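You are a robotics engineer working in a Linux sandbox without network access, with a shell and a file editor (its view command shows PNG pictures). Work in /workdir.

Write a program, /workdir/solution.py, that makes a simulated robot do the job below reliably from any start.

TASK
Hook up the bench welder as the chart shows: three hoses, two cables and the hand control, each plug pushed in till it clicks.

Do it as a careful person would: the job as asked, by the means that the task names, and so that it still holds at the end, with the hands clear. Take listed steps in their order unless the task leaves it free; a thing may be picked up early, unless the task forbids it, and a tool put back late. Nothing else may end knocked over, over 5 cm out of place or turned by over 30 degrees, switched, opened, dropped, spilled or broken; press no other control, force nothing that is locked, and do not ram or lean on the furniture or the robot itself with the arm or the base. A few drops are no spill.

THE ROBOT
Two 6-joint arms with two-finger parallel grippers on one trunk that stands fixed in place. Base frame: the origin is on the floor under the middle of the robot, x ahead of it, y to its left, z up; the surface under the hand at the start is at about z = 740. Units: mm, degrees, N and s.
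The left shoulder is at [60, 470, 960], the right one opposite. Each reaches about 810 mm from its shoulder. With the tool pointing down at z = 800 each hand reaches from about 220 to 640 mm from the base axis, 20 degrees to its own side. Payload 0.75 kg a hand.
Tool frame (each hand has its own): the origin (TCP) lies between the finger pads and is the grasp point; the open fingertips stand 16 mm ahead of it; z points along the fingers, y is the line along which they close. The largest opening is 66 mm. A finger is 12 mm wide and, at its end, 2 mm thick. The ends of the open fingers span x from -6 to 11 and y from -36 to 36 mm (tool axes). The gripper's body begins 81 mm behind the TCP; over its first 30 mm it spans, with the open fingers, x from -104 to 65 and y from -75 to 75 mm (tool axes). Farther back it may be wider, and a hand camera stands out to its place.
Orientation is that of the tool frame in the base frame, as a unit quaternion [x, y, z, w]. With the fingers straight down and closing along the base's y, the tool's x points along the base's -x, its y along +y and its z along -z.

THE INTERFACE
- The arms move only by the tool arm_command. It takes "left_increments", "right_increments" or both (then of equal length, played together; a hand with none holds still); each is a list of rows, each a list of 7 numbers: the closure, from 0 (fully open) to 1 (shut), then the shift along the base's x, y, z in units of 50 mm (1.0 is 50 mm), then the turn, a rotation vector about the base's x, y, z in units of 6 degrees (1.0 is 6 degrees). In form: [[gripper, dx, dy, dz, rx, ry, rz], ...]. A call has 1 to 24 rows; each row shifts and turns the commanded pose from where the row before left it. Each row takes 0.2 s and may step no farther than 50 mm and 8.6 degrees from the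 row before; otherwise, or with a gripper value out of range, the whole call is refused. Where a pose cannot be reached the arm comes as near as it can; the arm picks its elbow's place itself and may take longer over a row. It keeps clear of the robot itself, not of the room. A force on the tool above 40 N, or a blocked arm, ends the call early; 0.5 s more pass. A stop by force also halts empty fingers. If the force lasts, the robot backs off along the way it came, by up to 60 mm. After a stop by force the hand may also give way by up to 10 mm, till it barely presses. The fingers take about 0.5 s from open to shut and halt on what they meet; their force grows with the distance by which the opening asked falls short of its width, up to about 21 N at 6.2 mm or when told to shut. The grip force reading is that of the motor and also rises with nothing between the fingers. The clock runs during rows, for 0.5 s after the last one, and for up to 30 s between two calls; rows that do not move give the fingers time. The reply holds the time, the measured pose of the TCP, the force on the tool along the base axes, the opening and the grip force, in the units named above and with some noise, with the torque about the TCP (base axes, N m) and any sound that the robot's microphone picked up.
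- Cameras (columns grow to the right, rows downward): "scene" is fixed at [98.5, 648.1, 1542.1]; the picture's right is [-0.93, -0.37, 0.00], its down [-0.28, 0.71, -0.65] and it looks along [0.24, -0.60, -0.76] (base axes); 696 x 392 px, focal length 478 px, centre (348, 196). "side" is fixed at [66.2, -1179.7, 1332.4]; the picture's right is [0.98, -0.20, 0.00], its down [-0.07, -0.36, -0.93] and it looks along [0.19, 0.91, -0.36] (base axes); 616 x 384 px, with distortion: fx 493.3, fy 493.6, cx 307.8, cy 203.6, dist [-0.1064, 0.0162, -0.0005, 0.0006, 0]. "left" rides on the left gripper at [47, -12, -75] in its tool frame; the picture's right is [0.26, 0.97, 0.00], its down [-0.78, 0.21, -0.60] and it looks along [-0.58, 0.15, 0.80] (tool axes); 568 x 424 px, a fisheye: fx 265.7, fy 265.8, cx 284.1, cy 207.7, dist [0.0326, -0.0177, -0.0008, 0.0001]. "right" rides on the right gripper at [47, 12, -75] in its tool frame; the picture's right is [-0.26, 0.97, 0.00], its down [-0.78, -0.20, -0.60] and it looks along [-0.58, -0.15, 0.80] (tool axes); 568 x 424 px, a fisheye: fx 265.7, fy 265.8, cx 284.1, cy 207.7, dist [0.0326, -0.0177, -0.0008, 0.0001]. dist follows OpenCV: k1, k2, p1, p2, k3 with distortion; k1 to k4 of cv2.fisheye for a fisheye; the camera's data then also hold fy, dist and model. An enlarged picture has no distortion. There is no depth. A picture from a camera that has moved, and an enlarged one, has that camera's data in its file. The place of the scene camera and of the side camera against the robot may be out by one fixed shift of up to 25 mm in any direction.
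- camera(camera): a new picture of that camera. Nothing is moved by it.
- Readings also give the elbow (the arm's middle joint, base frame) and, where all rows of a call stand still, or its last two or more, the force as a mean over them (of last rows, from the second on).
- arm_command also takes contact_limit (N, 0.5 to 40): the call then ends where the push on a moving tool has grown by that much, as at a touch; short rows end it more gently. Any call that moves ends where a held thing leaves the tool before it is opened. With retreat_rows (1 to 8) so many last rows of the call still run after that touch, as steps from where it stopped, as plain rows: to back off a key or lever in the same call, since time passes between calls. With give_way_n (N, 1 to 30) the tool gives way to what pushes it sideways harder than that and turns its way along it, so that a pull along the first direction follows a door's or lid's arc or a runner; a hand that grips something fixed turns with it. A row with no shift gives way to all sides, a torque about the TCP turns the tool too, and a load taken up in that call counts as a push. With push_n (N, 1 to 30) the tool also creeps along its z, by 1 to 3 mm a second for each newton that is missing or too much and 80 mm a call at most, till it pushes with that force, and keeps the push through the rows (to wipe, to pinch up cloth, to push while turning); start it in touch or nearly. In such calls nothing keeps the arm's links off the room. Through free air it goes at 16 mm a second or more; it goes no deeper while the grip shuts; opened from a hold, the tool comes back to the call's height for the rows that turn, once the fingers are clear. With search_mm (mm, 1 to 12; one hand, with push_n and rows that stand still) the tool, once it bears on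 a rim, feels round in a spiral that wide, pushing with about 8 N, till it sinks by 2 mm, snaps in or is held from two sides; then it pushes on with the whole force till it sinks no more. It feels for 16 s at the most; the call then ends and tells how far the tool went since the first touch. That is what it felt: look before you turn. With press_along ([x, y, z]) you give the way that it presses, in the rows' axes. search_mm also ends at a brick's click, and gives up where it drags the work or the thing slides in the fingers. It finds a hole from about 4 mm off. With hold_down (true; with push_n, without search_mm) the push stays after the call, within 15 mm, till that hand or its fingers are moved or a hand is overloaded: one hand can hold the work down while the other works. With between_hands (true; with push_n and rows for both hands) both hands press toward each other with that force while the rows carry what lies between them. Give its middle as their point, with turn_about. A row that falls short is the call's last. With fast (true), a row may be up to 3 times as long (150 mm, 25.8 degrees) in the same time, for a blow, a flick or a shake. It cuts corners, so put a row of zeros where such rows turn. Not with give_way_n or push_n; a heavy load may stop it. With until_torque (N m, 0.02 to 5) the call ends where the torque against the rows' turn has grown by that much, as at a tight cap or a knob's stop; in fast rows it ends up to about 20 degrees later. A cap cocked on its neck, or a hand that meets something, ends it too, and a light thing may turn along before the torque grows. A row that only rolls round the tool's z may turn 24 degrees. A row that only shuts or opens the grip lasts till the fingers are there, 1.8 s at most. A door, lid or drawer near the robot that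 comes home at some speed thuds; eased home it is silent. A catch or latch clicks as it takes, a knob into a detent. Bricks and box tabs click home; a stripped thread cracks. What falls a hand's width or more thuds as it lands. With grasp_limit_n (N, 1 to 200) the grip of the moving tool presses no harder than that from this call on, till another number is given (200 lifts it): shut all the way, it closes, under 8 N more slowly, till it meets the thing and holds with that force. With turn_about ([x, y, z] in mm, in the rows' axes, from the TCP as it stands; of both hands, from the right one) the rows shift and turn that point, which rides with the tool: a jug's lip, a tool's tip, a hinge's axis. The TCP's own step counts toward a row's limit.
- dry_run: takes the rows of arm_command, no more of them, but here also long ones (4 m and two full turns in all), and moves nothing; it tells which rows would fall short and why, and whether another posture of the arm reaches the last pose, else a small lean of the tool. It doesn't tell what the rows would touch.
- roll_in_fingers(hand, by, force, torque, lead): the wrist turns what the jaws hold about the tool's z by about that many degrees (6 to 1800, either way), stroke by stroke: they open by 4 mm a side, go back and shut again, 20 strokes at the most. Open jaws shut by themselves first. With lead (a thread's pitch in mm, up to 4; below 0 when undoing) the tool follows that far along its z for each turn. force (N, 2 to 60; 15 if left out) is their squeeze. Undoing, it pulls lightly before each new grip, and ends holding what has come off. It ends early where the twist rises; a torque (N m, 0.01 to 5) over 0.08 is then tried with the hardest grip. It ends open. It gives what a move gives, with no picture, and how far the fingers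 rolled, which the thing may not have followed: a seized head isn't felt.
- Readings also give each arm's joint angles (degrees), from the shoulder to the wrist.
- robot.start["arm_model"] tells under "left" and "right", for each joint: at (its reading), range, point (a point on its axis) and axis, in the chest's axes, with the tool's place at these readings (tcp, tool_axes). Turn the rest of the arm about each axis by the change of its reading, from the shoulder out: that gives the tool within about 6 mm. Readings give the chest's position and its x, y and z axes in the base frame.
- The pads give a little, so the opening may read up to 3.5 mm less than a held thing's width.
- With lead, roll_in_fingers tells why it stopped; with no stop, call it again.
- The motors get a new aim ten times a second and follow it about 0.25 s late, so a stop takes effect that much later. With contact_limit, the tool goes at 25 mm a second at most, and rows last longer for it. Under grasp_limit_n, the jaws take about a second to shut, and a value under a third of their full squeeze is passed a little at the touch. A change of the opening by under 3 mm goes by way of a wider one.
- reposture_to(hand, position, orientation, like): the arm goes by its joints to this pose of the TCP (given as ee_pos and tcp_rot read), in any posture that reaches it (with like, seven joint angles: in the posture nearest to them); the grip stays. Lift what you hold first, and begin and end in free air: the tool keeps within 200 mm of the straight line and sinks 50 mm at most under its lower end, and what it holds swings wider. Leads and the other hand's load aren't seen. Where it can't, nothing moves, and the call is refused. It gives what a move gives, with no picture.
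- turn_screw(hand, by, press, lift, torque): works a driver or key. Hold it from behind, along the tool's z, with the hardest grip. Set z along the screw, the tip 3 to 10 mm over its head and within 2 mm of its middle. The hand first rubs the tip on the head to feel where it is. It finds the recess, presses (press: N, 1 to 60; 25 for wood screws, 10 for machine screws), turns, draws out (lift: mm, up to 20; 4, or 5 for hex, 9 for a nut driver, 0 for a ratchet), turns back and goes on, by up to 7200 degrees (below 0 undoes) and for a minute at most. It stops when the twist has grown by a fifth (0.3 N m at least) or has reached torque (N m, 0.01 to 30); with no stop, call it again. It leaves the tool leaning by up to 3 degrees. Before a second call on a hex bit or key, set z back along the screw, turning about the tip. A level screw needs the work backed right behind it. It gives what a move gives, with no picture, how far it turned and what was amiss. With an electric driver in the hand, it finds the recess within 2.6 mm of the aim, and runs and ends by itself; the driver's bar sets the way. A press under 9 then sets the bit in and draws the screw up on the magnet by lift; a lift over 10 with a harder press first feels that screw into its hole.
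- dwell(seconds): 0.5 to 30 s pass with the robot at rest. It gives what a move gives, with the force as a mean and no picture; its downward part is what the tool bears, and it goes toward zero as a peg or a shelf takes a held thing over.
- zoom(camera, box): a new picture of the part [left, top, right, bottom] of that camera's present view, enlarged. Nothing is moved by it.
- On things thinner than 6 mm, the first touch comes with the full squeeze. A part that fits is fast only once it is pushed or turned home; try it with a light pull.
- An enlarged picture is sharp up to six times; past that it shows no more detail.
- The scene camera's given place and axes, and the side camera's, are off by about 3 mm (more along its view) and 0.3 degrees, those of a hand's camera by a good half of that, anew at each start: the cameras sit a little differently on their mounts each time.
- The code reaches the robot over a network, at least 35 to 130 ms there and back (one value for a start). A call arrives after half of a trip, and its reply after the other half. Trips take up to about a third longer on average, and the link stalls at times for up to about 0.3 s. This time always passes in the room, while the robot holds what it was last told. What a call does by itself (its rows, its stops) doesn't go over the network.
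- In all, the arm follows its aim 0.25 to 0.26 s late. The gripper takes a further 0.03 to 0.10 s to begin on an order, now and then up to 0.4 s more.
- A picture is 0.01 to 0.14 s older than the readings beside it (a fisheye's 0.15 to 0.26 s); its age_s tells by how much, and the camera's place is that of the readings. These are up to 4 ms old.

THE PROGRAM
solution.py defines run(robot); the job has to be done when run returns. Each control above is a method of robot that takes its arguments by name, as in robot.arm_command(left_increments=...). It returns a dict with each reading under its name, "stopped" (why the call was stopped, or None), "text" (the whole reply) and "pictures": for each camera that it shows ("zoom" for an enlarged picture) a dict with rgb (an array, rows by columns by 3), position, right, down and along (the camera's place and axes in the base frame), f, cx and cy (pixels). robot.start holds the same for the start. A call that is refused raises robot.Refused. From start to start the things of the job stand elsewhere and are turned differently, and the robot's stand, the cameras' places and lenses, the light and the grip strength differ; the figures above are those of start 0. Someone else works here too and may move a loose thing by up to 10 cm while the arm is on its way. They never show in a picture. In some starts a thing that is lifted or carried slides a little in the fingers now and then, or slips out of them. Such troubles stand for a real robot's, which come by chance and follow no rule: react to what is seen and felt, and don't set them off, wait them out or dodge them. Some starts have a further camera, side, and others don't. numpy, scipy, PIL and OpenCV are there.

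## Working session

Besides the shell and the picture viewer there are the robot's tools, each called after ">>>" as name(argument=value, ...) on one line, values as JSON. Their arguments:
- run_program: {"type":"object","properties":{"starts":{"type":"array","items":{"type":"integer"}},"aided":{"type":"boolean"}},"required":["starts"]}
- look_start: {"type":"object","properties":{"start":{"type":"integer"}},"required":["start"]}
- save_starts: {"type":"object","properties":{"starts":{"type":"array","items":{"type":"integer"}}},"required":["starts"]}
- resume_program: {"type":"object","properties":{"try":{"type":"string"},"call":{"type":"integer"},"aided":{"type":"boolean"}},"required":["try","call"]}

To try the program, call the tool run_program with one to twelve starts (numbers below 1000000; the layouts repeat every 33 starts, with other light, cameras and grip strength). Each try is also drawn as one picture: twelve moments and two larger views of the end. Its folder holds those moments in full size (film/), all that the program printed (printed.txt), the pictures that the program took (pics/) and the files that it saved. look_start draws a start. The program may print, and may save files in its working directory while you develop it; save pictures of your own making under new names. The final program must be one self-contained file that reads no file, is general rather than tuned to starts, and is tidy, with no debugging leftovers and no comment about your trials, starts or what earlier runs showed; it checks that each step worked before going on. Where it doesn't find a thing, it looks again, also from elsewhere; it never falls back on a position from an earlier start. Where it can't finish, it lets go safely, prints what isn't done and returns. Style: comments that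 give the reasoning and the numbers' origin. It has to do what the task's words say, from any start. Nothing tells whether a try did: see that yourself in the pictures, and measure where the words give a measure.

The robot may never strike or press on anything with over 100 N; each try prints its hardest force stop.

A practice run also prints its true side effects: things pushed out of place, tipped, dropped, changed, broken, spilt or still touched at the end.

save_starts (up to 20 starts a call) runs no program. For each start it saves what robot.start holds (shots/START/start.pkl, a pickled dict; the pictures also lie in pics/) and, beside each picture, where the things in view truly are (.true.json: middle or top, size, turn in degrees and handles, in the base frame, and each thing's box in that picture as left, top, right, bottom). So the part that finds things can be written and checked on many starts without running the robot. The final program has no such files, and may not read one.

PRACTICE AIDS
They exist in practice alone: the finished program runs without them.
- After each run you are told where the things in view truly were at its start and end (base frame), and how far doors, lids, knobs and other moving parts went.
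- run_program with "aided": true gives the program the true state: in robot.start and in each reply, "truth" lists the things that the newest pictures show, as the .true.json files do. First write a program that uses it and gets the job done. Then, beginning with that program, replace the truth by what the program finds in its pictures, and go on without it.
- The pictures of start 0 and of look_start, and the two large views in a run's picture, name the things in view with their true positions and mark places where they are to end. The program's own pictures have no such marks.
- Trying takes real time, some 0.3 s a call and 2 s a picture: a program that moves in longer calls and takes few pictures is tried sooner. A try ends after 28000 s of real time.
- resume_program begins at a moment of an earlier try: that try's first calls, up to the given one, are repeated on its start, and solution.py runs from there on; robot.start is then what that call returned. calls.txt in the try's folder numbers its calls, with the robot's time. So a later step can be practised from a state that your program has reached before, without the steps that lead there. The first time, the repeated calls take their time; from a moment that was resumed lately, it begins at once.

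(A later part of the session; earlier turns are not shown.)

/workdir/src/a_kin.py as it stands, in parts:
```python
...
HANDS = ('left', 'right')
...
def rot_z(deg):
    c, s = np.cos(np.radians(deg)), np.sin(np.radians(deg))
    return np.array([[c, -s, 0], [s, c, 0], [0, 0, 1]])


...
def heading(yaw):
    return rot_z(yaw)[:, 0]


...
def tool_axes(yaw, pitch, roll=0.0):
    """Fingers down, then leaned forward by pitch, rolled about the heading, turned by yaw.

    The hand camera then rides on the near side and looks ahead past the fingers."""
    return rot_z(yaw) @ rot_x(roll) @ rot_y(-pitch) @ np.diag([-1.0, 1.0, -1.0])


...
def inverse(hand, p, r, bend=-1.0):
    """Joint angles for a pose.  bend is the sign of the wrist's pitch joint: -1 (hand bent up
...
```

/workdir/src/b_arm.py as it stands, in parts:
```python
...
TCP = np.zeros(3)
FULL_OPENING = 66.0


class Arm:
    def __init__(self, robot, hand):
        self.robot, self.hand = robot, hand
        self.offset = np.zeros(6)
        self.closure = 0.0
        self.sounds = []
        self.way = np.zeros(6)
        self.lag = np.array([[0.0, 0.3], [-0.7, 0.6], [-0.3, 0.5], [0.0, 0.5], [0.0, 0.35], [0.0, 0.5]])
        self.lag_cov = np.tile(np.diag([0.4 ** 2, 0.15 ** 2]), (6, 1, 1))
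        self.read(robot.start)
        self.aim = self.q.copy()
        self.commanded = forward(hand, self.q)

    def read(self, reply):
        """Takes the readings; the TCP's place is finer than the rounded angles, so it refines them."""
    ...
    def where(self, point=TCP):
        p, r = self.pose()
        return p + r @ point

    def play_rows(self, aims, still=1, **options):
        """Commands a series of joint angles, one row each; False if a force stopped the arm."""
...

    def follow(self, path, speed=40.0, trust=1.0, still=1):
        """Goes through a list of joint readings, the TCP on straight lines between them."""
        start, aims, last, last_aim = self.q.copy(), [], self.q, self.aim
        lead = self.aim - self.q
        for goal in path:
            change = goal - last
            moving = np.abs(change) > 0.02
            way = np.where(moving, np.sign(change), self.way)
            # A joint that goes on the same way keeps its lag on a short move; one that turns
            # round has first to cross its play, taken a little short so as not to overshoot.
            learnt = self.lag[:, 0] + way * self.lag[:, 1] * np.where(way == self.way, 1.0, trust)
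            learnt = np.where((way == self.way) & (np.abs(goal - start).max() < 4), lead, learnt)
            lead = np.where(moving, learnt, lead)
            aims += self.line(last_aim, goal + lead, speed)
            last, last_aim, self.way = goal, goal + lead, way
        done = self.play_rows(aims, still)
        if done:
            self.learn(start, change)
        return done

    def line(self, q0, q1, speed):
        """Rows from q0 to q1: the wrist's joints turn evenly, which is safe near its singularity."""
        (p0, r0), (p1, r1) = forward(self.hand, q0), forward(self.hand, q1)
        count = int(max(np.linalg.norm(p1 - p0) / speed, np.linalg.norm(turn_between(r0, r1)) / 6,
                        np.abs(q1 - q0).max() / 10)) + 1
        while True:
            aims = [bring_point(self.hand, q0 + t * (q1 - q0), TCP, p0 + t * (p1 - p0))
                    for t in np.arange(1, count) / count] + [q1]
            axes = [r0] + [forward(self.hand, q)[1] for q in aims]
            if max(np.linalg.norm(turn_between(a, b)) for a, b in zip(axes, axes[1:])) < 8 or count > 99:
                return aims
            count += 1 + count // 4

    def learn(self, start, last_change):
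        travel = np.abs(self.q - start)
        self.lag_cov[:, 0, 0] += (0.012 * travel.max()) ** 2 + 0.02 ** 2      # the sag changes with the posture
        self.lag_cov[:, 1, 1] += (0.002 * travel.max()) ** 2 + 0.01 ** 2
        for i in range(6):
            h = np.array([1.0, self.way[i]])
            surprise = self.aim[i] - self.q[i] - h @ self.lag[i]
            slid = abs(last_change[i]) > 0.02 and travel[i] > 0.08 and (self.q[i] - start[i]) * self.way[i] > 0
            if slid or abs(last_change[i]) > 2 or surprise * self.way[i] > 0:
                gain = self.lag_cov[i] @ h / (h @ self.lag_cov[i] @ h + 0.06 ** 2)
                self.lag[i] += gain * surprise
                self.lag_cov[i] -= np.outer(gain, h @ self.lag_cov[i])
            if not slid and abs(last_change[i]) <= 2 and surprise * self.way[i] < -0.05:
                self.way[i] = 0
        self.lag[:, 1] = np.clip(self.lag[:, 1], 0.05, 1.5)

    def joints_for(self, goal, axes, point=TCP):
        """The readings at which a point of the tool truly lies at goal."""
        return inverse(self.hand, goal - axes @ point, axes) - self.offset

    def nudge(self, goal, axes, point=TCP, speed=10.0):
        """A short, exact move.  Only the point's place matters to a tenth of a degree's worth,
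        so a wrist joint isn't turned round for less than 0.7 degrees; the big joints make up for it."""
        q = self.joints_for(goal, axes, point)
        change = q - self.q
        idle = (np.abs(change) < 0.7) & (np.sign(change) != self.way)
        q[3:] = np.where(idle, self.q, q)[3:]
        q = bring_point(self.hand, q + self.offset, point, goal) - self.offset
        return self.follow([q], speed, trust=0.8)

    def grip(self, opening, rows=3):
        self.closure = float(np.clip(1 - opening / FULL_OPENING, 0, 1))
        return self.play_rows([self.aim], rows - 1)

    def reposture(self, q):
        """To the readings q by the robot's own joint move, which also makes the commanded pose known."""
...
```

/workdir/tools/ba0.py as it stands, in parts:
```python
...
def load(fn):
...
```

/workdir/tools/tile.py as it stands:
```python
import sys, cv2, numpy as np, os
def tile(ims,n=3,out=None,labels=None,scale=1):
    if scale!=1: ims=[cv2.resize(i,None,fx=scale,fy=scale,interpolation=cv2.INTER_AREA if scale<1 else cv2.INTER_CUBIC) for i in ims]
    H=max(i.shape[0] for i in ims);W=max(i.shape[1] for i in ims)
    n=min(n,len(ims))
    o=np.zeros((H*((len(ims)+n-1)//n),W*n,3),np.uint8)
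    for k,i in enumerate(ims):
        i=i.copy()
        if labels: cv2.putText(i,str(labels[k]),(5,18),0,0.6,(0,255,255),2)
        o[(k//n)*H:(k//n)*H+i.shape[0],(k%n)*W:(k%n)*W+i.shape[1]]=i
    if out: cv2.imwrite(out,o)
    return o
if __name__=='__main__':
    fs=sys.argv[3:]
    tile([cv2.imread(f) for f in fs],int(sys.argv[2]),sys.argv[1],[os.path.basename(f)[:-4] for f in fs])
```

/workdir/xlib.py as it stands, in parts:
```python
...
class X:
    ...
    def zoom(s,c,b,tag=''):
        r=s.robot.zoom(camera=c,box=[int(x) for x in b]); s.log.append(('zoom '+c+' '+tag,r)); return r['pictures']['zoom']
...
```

```bash
cd /workdir && python3 - <<'E'
s=open('src/b_arm.py').read()
a=s.index("    def follow(self"); b=s.index("    def line(self")
s=s[:a]+'''    def follow(self, path, speed=40.0, still=1):
        """Goes through a list of joint readings, the TCP on straight lines between them."""
        start, aims, last, last_aim = self.q.copy(), [], self.q, self.aim
        for goal in path:
            change = goal - last
            # A joint with next to nothing to do is parked inside its play, where it sticks.
            self.way = np.where(np.abs(change) > 0.4 * AIM_SCATTER, np.sign(change), 0.0)
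            aim = goal + self.lag[:, 0] + self.way * self.lag[:, 1]
            aims += self.line(last_aim, aim, speed)
            last, last_aim = goal, aim
        done = self.play_rows(aims, still)
        if done and self.free:
            self.learn(np.abs(self.q - start).max())
        return done

'''+s[b:]
a=s.index("    def learn(self"); b=s.index("    def joints_for")
s=s[:a]+'''    def learn(self, travel):
        self.lag_cov[:, 0, 0] += (0.01 * travel) ** 2 + 0.01 ** 2      # the sag changes with the posture
        self.lag_cov[:, 1, 1] += (0.002 * travel) ** 2
        for i in np.flatnonzero(self.way):
            h = np.array([1.0, self.way[i]])
            gain = self.lag_cov[i] @ h / (h @ self.lag_cov[i] @ h + AIM_SCATTER[i] ** 2)
            self.lag[i] += gain * (self.aim[i] - self.q[i] - h @ self.lag[i])
            self.lag_cov[i] -= np.outer(gain, h @ self.lag_cov[i])
        self.lag[:, 1] = np.clip(self.lag[:, 1], 0.1, 1.2)

'''+s[b:]
a=s.index("    def nudge(self"); b=s.index("    def grip")
s=s[:a]+'''    def nudge(self, goal, axes, point=TCP, speed=10.0):
        return self.follow([self.joints_for(goal, axes, point)], speed)

'''+s[b:]
s=s.replace("FULL_OPENING = 66.0\n","FULL_OPENING = 66.0\nAIM_SCATTER = np.array([0.14, 0.13, 0.12, 0.5, 0.2, 0.5])\n").replace("        self.sounds = []\n","        self.sounds = []\n        self.free = True\n")
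open('src/b_arm.py','w').write(s)
E
cat src/a_kin.py src/b_arm.py - > solution.py <<'E'
np.set_printoptions(precision=2,suppress=True,linewidth=200)
def run(robot):
    rng=np.random.default_rng(0); tip=np.array([-14.,0,35]); res=[]
    for h,s in(('left',1),('right',-1)):
        a=Arm(robot,h)
        a.reposture(a.joints_for(np.array([330,s*340,900.]),tool_axes(0,40)))
        for k,y in enumerate((420,300,200,100,30,400,250,150)):
            yaw=rng.uniform(-8,8); d=heading(yaw); R=tool_axes(yaw,40); G=np.array([rng.uniform(400,425),s*y,840])
            a.follow([a.joints_for(G-50*d+[0,10,-30],tool_axes(yaw+20,40),tip)])
            a.follow([a.joints_for(G-45*d,R,tip),a.joints_for(G-25*d,R,tip)]); o=[]
            o.append(rot_z(-yaw)@(a.where(tip)-G))
            G=G+rng.normal(size=3)*1.5
            for dist in (17,11,6,2,-3,-8):
                a.nudge(G-dist*d,R,tip); o.append(rot_z(-yaw)@(a.where(tip)-G))
            res.append(o)
        print(a.lag.T)
        a.follow([a.joints_for(np.array([330,s*340,900.]),tool_axes(0,40))])
    print(np.sqrt((np.array(res)[:,:,1:]**2).mean(0)).T, np.array(res)[:,:,0].std(0))
E
```

```text
(no output)
```

>>> run_program(starts=[0,5])

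```text
start 0: the program ran to its end; ended at 174 s after 132 calls; force stops 0; side effects: none; picture: runs/015_start0/film.png
truly, at the start (base frame, mm): blue hose middle [330.0, 251.0, 744.0]; blue plug middle [395.0, 331.0, 748.0], turned -78.0 degrees; blue plug middle [422.0, 204.0, 748.0], turned -78.0 degrees; red hose middle [271.0, 234.0, 744.0]; red plug middle [356.0, 385.0, 748.0], turned -76.0 degrees; red plug middle [416.0, 140.0, 748.0], turned -76.0 degrees; green hose middle [314.0, -14.0, 744.0]; green plug middle [392.0, 41.0, 747.0], turned -91.0 degrees; green plug middle [391.0, -72.0, 747.0], turned -91.0 degrees; black cable middle [239.0, -51.0, 744.0]; black plug middle [336.0, 83.0, 751.0], turned -80.0 degrees; black plug middle [374.0, -145.0, 751.0], turned -80.0 degrees; yellow cable middle [299.0, -366.0, 745.0]; yellow plug middle [360.0, -278.0, 751.0], turned -75.0 degrees; yellow plug middle [396.0, -411.0, 751.0], turned -75.0 degrees; grey lead middle [252.0, -236.0, 745.0]
truly, at the end (base frame, mm): blue hose middle [330.0, 251.0, 744.0]; blue plug middle [395.0, 331.0, 748.0], turned -78.0 degrees; blue plug middle [422.0, 204.0, 748.0], turned -78.0 degrees; red hose middle [271.0, 234.0, 744.0]; red plug middle [356.0, 385.0, 748.0], turned -76.0 degrees; red plug middle [416.0, 140.0, 748.0], turned -76.0 degrees; green hose middle [314.0, -14.0, 744.0]; green plug middle [392.0, 41.0, 747.0], turned -91.0 degrees; green plug middle [391.0, -72.0, 747.0], turned -91.0 degrees; black cable middle [239.0, -51.0, 744.0]; black plug middle [336.0, 83.0, 751.0], turned -80.0 degrees; black plug middle [374.0, -145.0, 751.0], turned -80.0 degrees; yellow cable middle [299.0, -366.0, 745.0]; yellow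 plug middle [360.0, -278.0, 751.0], turned -75.0 degrees; yellow plug middle [396.0, -411.0, 751.0], turned -75.0 degrees; grey lead middle [252.0, -236.0, 745.0]
[[ 0.11 -0.68 -0.38 -0.29 -0.24  0.29]
 [ 0.11  0.7   0.62  0.33  0.28  0.18]]
[[-0.05 -0.52 -0.9  -0.22  0.08  0.23]
 [ 0.1   0.49  0.16  0.51  0.24  0.31]]
[[2.13 0.63 1.08 1.12 1.17 0.72 0.58]
 [1.75 0.81 0.78 1.27 0.85 0.78 0.83]] [1.82 1.03 0.63 0.77 0.85 0.64 0.87]

start 5: the program ran to its end; ended at 180 s after 132 calls; force stops 0; side effects: none; picture: runs/015_start5/film.png
truly, at the start (base frame, mm): blue hose middle [370.0, 260.0, 744.0]; blue plug middle [457.0, 315.0, 748.0], turned -98.0 degrees; blue plug middle [440.0, 186.0, 748.0], turned -97.0 degrees; red hose middle [381.0, 224.0, 744.0]; red plug middle [479.0, 365.0, 748.0], turned -81.0 degrees; red plug middle [516.0, 115.0, 748.0], turned -82.0 degrees; green hose middle [384.0, -74.0, 744.0]; green plug middle [445.0, 0.0, 747.0], turned -76.0 degrees; green plug middle [472.0, -110.0, 747.0], turned -76.0 degrees; black cable middle [336.0, -67.0, 744.0]; black plug middle [457.0, 45.0, 751.0], turned -92.0 degrees; black plug middle [450.0, -186.0, 751.0], turned -92.0 degrees; yellow cable middle [376.0, -422.0, 745.0]; yellow plug middle [432.0, -331.0, 751.0], turned -72.0 degrees; yellow plug middle [475.0, -462.0, 751.0], turned -72.0 degrees; grey lead middle [361.0, -235.0, 745.0]
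truly, at the end (base frame, mm): blue hose middle [370.0, 260.0, 744.0]; blue plug middle [457.0, 315.0, 748.0], turned -98.0 degrees; blue plug middle [440.0, 186.0, 748.0], turned -97.0 degrees; red hose middle [381.0, 224.0, 744.0]; red plug middle [479.0, 365.0, 748.0], turned -81.0 degrees; red plug middle [516.0, 115.0, 748.0], turned -82.0 degrees; green hose middle [384.0, -74.0, 744.0]; green plug middle [445.0, 0.0, 747.0], turned -76.0 degrees; green plug middle [472.0, -110.0, 747.0], turned -76.0 degrees; black cable middle [336.0, -67.0, 744.0]; black plug middle [457.0, 45.0, 751.0], turned -92.0 degrees; black plug middle [450.0, -186.0, 751.0], turned -92.0 degrees; yellow cable middle [376.0, -422.0, 745.0]; yellow plug middle [432.0, -331.0, 751.0], turned -72.0 degrees; yellow plug middle [475.0, -462.0, 751.0], turned -72.0 degrees; grey lead middle [361.0, -235.0, 745.0]
[[ 0.08 -0.71 -0.28 -0.17  0.11  0.12]
 [ 0.11  0.35  0.39  0.1   0.14  0.21]]
[[ 0.25 -0.96 -0.43  0.04 -0.32  0.01]
 [ 0.25  0.61  0.33  0.26  0.31  0.23]]
[[2.14 0.76 0.73 0.71 0.73 0.57 0.6 ]
 [1.77 0.65 0.56 0.69 0.77 0.7  0.52]] [1.88 0.7  0.56 0.75 0.6  0.79 0.3 ]
```

```bash
cd /workdir && cat > src/x_exp.py <<'E'
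import pickle
np.set_printoptions(precision=2,suppress=True,linewidth=200)
OFF={'left':np.array([1.22,-.36,-.81,-1.18,-.36,5.14]),'right':np.array([-.59,-2.09,.53,2.06,1.21,-5.4])}
LOG=[]
def shot(a,box,tag):
    r=a.robot.zoom(camera=a.hand,box=box); LOG.append(dict(tag=tag,hand=a.hand,q=a.q.copy(),opening=a.opening,pic=r['pictures']['zoom'],truth=r.get('truth'))); return r
E
cat src/a_kin.py src/b_arm.py src/x_exp.py - > solution.py <<'E'
def run(robot):
    A={h:Arm(robot,h) for h in HANDS}
    for h in HANDS: A[h].offset=OFF[h]
    A['right'].reposture(A['right'].joints_for(np.array([330,-380,900.]),tool_axes(0,40)))
    J=[('left','red',(356,385,748),14,(466.9,406.2),-2.3),('left','green',(392,41,747),-1,(467.8,31.8),-.6),('left','black',(336,83,751),10,(468.4,91.5),-.6),
       ('right','grey',(371,-193,749),14,(443.3,-197.7),-8.2),('right','yellow',(360,-278,751),15,(435.1,-255.2),-8.2)]
    for h,n,c,yaw,s,sy in J:
        a=A[h]; c=np.array(c,float)+[0,-5.5,3]; d=heading(yaw)
        a.grip(66)
        R=tool_axes(yaw+180,0)
        q=inverse(h,c-57*d+[0,0,110],R,1)-a.offset
        a.reposture(q); a.follow([inverse(h,c-57*d+[0,0,45],R,1)-a.offset],still=2)
        shot(a,[184,0,384,170],n+' top')
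        a.follow([q])
        R=tool_axes(yaw,40); g=c-3*d; g[2]=763.5
        a.reposture(a.joints_for(g-40*d+[0,0,100],R))
        a.grip(42)
        a.follow([a.joints_for(g+[0,0,45],R)],still=2); shot(a,[194,20,374,200],n+' pre45')
        a.follow([a.joints_for(g+[0,0,20],R)],still=2); shot(a,[194,40,374,220],n+' pre20')
        a.nudge(g,R); print(n,a.force,a.where()-g)
        a.grip(0,4); shot(a,[194,70,374,250],n+' held'); print(a.opening)
        a.follow([a.joints_for(g-20*d+[0,0,45],R)])
        R2=tool_axes(sy,40); p=np.r_[s,798+763.5-c[2]]-(38+22)*heading(sy)
        a.follow([a.joints_for(p-10*heading(sy),R2)],still=2); a.nudge(p-3*heading(sy),R2); shot(a,[194,70,374,250],n+' stand')
        a.follow([a.joints_for(g-20*d+[0,0,45],R),a.joints_for(g+[0,0,10],R)]); a.nudge(g+[0,0,1],R); a.grip(42)
        a.follow([a.joints_for(g-40*d+[0,0,100],R)])
        if n=='black': a.follow([a.joints_for(np.array([330,380,900.]),tool_axes(0,40))])
    pickle.dump(LOG,open('log.pkl','wb'))
E
```

```text
(no output)
```

>>> run_program(starts=[0], aided=true)

```text
start 0: the program ran to its end; ended at 143 s after 112 calls; force stops 3, the hardest at 51 N; side effects: none; picture: runs/016_start0/film.png
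truly, at the start (base frame, mm): blue hose middle [330.0, 251.0, 744.0]; blue plug middle [395.0, 331.0, 748.0], turned -78.0 degrees; blue plug middle [422.0, 204.0, 748.0], turned -78.0 degrees; red hose middle [271.0, 234.0, 744.0]; red plug middle [356.0, 385.0, 748.0], turned -76.0 degrees; red plug middle [416.0, 140.0, 748.0], turned -76.0 degrees; green hose middle [314.0, -14.0, 744.0]; green plug middle [392.0, 41.0, 747.0], turned -91.0 degrees; green plug middle [391.0, -72.0, 747.0], turned -91.0 degrees; black cable middle [239.0, -51.0, 744.0]; black plug middle [336.0, 83.0, 751.0], turned -80.0 degrees; black plug middle [374.0, -145.0, 751.0], turned -80.0 degrees; yellow cable middle [299.0, -366.0, 745.0]; yellow plug middle [360.0, -278.0, 751.0], turned -75.0 degrees; yellow plug middle [396.0, -411.0, 751.0], turned -75.0 degrees; grey lead middle [252.0, -236.0, 745.0]
truly, at the end (base frame, mm): blue hose middle [330.0, 251.0, 744.0]; blue plug middle [395.0, 331.0, 748.0], turned -78.0 degrees; blue plug middle [422.0, 204.0, 748.0], turned -78.0 degrees; red hose middle [268.0, 241.0, 744.0]; red plug middle [355.0, 386.0, 748.0], turned -78.0 degrees; red plug middle [415.0, 143.0, 748.0], turned -83.0 degrees; green hose middle [310.0, -10.0, 744.0]; green plug middle [393.0, 42.0, 748.0], turned -92.0 degrees; green plug middle [382.0, -69.0, 748.0], turned -91.0 degrees; black cable middle [238.0, -47.0, 745.0]; black plug middle [336.0, 82.0, 751.0], turned -81.0 degrees; black plug middle [374.0, -145.0, 751.0], turned -86.0 degrees; yellow cable middle [289.0, -360.0, 745.0]; yellow plug middle [363.0, -282.0, 751.0], turned -81.0 degrees; yellow plug middle [376.0, -402.0, 751.0], turned -71.0 degrees; grey lead middle [265.0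, -234.0, 745.0]
red [-3.2  2.3  5.7] [ 0.35 -1.3  -0.47]
14.8
green [-4.4  7.8  3.6] [ 0.53 -1.98  1.12]
13.6
black [-3.4  5.3  3.9] [ 0.61 -4.87  1.57]
20.8
grey [-11.7 -11.4  24.7] [0.33 1.98 6.01]
16.8
yellow [-19.5  -9.4  33.8] [-1.81  0.59  5.14]
29.1
```

```bash
cd /workdir && cat > tools/showlog.py <<'E'
import pickle,sys
sys.path.insert(0,'/workdir/tools')
from tile import tile
L=pickle.load(open(sys.argv[1],'rb')); L=[l for l in L if len(sys.argv)<5 or any(k in l['tag'] for k in sys.argv[4].split(','))]
tile([l['pic']['rgb'][...,::-1].copy() for l in L],int(sys.argv[2]),'/workdir/v/a.png',[l['tag'] for l in L],float(sys.argv[3]))
E
python3 tools/showlog.py runs/016*/log.pkl 5 0.7
```

```text
(no output)
```

View /workdir/v/a.png

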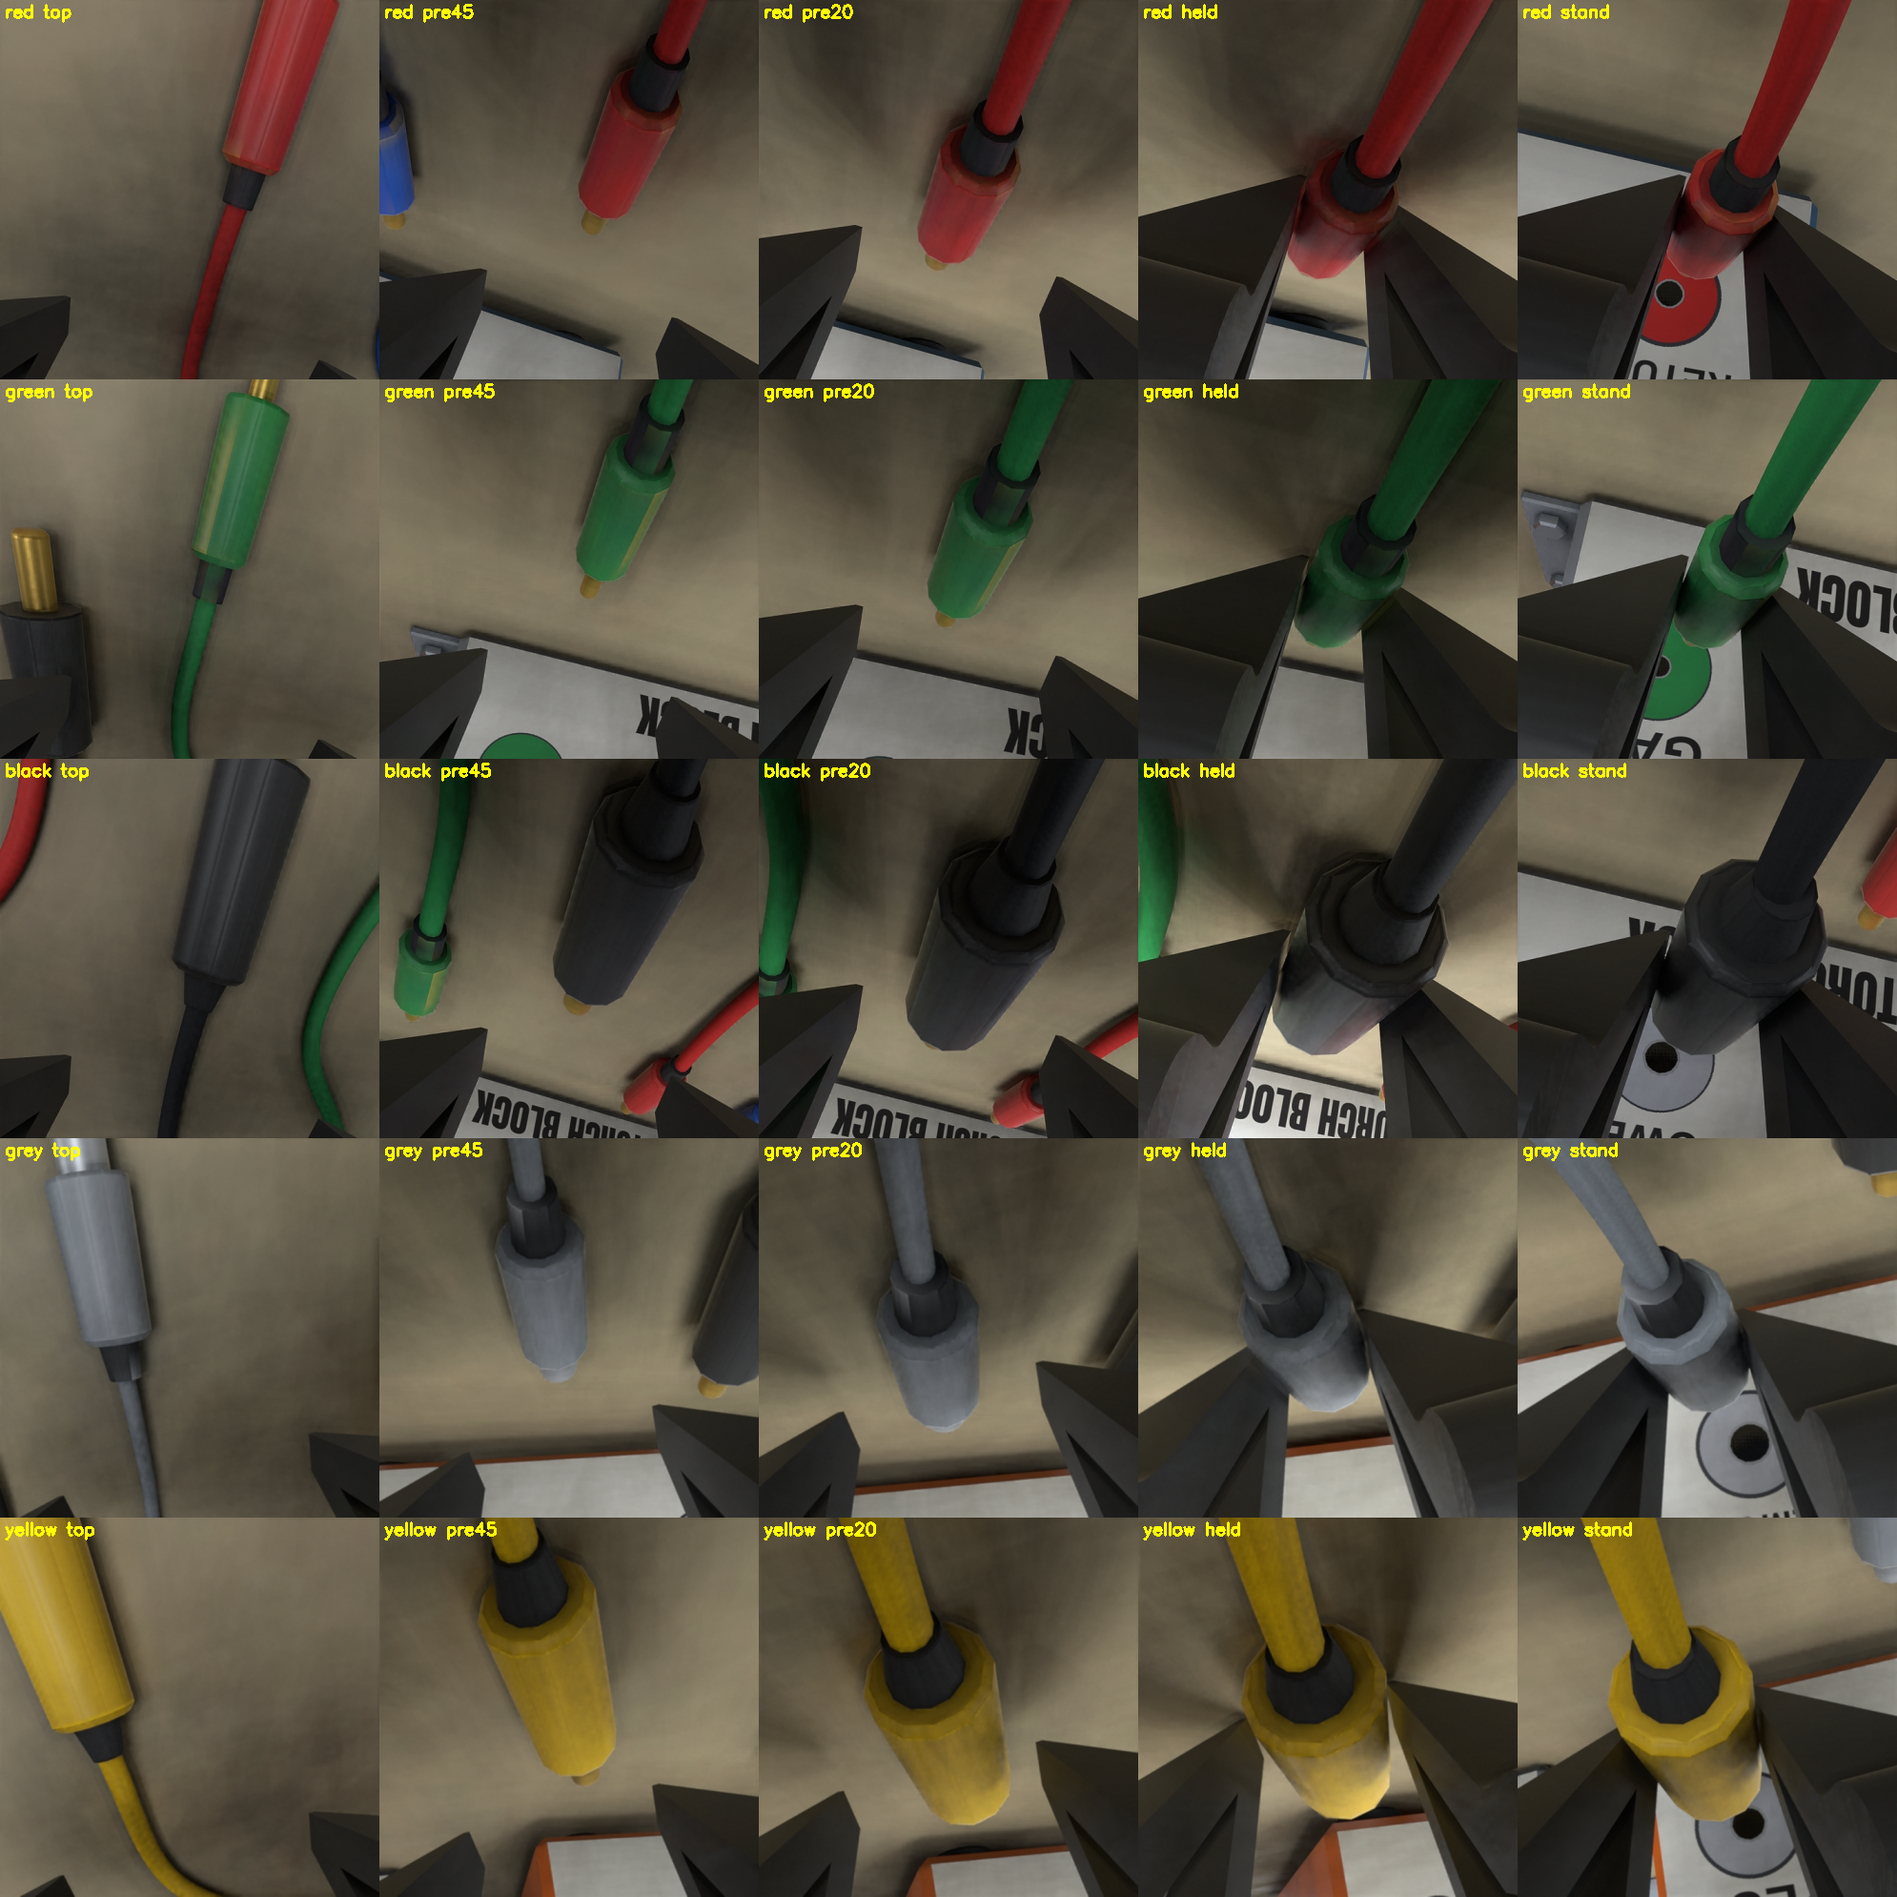

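```bash
cd /workdir && cat src/a_kin.py src/b_arm.py src/x_exp.py - > solution.py <<'E'
def run(robot):
    A={h:Arm(robot,h) for h in HANDS}
    for h in HANDS: A[h].offset=OFF[h]
    A['right'].reposture(A['right'].joints_for(np.array([330,-380,900.]),tool_axes(0,40)))
    J=[('left','red',(356,385,748),14),('left','blue',(395,331,748),12),('left','green',(392,41,747),-1),('left','black',(336,83,751),10),
       ('right','grey',(371,-193,749),14),('right','yellow',(360,-278,751),15)]
    for h,n,c,yaw in J:
        a=A[h]; c=np.array(c,float)+[0,-5.5,3]; d=heading(yaw)
        for k,(back,up,pit,side) in enumerate(((25,55,0,0),(45,45,-15,25))):
            R=tool_axes(yaw+180,pit)
            q=inverse(h,c-back*d+[0,side,up],R,1)-a.offset
            if k==0 and n in('red','green','grey'): a.reposture(inverse(h,c-back*d+[0,0,120],R,1)-a.offset)
            a.follow([q],still=2)
            shot(a,[174,0,394,190],n+' top%d'%k)
        if n=='black': a.reposture(a.joints_for(np.array([330,380,900.]),tool_axes(0,40)))
    pickle.dump(LOG,open('log.pkl','wb'))
E
```

```text
(no output)
```

>>> run_program(starts=[0])

```text
start 0: the program ran to its end; ended at 36 s after 29 calls; force stops 0; side effects: none; picture: runs/017_start0/film.png
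truly, at the start (base frame, mm): blue hose middle [330.0, 251.0, 744.0]; blue plug middle [395.0, 331.0, 748.0], turned -78.0 degrees; blue plug middle [422.0, 204.0, 748.0], turned -78.0 degrees; red hose middle [271.0, 234.0, 744.0]; red plug middle [356.0, 385.0, 748.0], turned -76.0 degrees; red plug middle [416.0, 140.0, 748.0], turned -76.0 degrees; green hose middle [314.0, -14.0, 744.0]; green plug middle [392.0, 41.0, 747.0], turned -91.0 degrees; green plug middle [391.0, -72.0, 747.0], turned -91.0 degrees; black cable middle [239.0, -51.0, 744.0]; black plug middle [336.0, 83.0, 751.0], turned -80.0 degrees; black plug middle [374.0, -145.0, 751.0], turned -80.0 degrees; yellow cable middle [299.0, -366.0, 745.0]; yellow plug middle [360.0, -278.0, 751.0], turned -75.0 degrees; yellow plug middle [396.0, -411.0, 751.0], turned -75.0 degrees; grey lead middle [252.0, -236.0, 745.0]
truly, at the end (base frame, mm): blue hose middle [330.0, 251.0, 744.0]; blue plug middle [395.0, 331.0, 748.0], turned -78.0 degrees; blue plug middle [422.0, 204.0, 748.0], turned -78.0 degrees; red hose middle [271.0, 234.0, 744.0]; red plug middle [356.0, 385.0, 748.0], turned -76.0 degrees; red plug middle [416.0, 140.0, 748.0], turned -76.0 degrees; green hose middle [314.0, -14.0, 744.0]; green plug middle [392.0, 41.0, 747.0], turned -91.0 degrees; green plug middle [391.0, -72.0, 747.0], turned -91.0 degrees; black cable middle [239.0, -51.0, 744.0]; black plug middle [336.0, 83.0, 751.0], turned -80.0 degrees; black plug middle [374.0, -145.0, 751.0], turned -80.0 degrees; yellow cable middle [299.0, -366.0, 745.0]; yellow plug middle [360.0, -278.0, 751.0], turned -75.0 degrees; yellow plug middle [396.0, -411.0, 751.0], turned -75.0 degrees; grey lead middle [252.0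, -236.0, 745.0]
```

```bash
cd /workdir && python3 tools/showlog.py runs/017*/log.pkl 4 0.8
```

```text
(no output)
```

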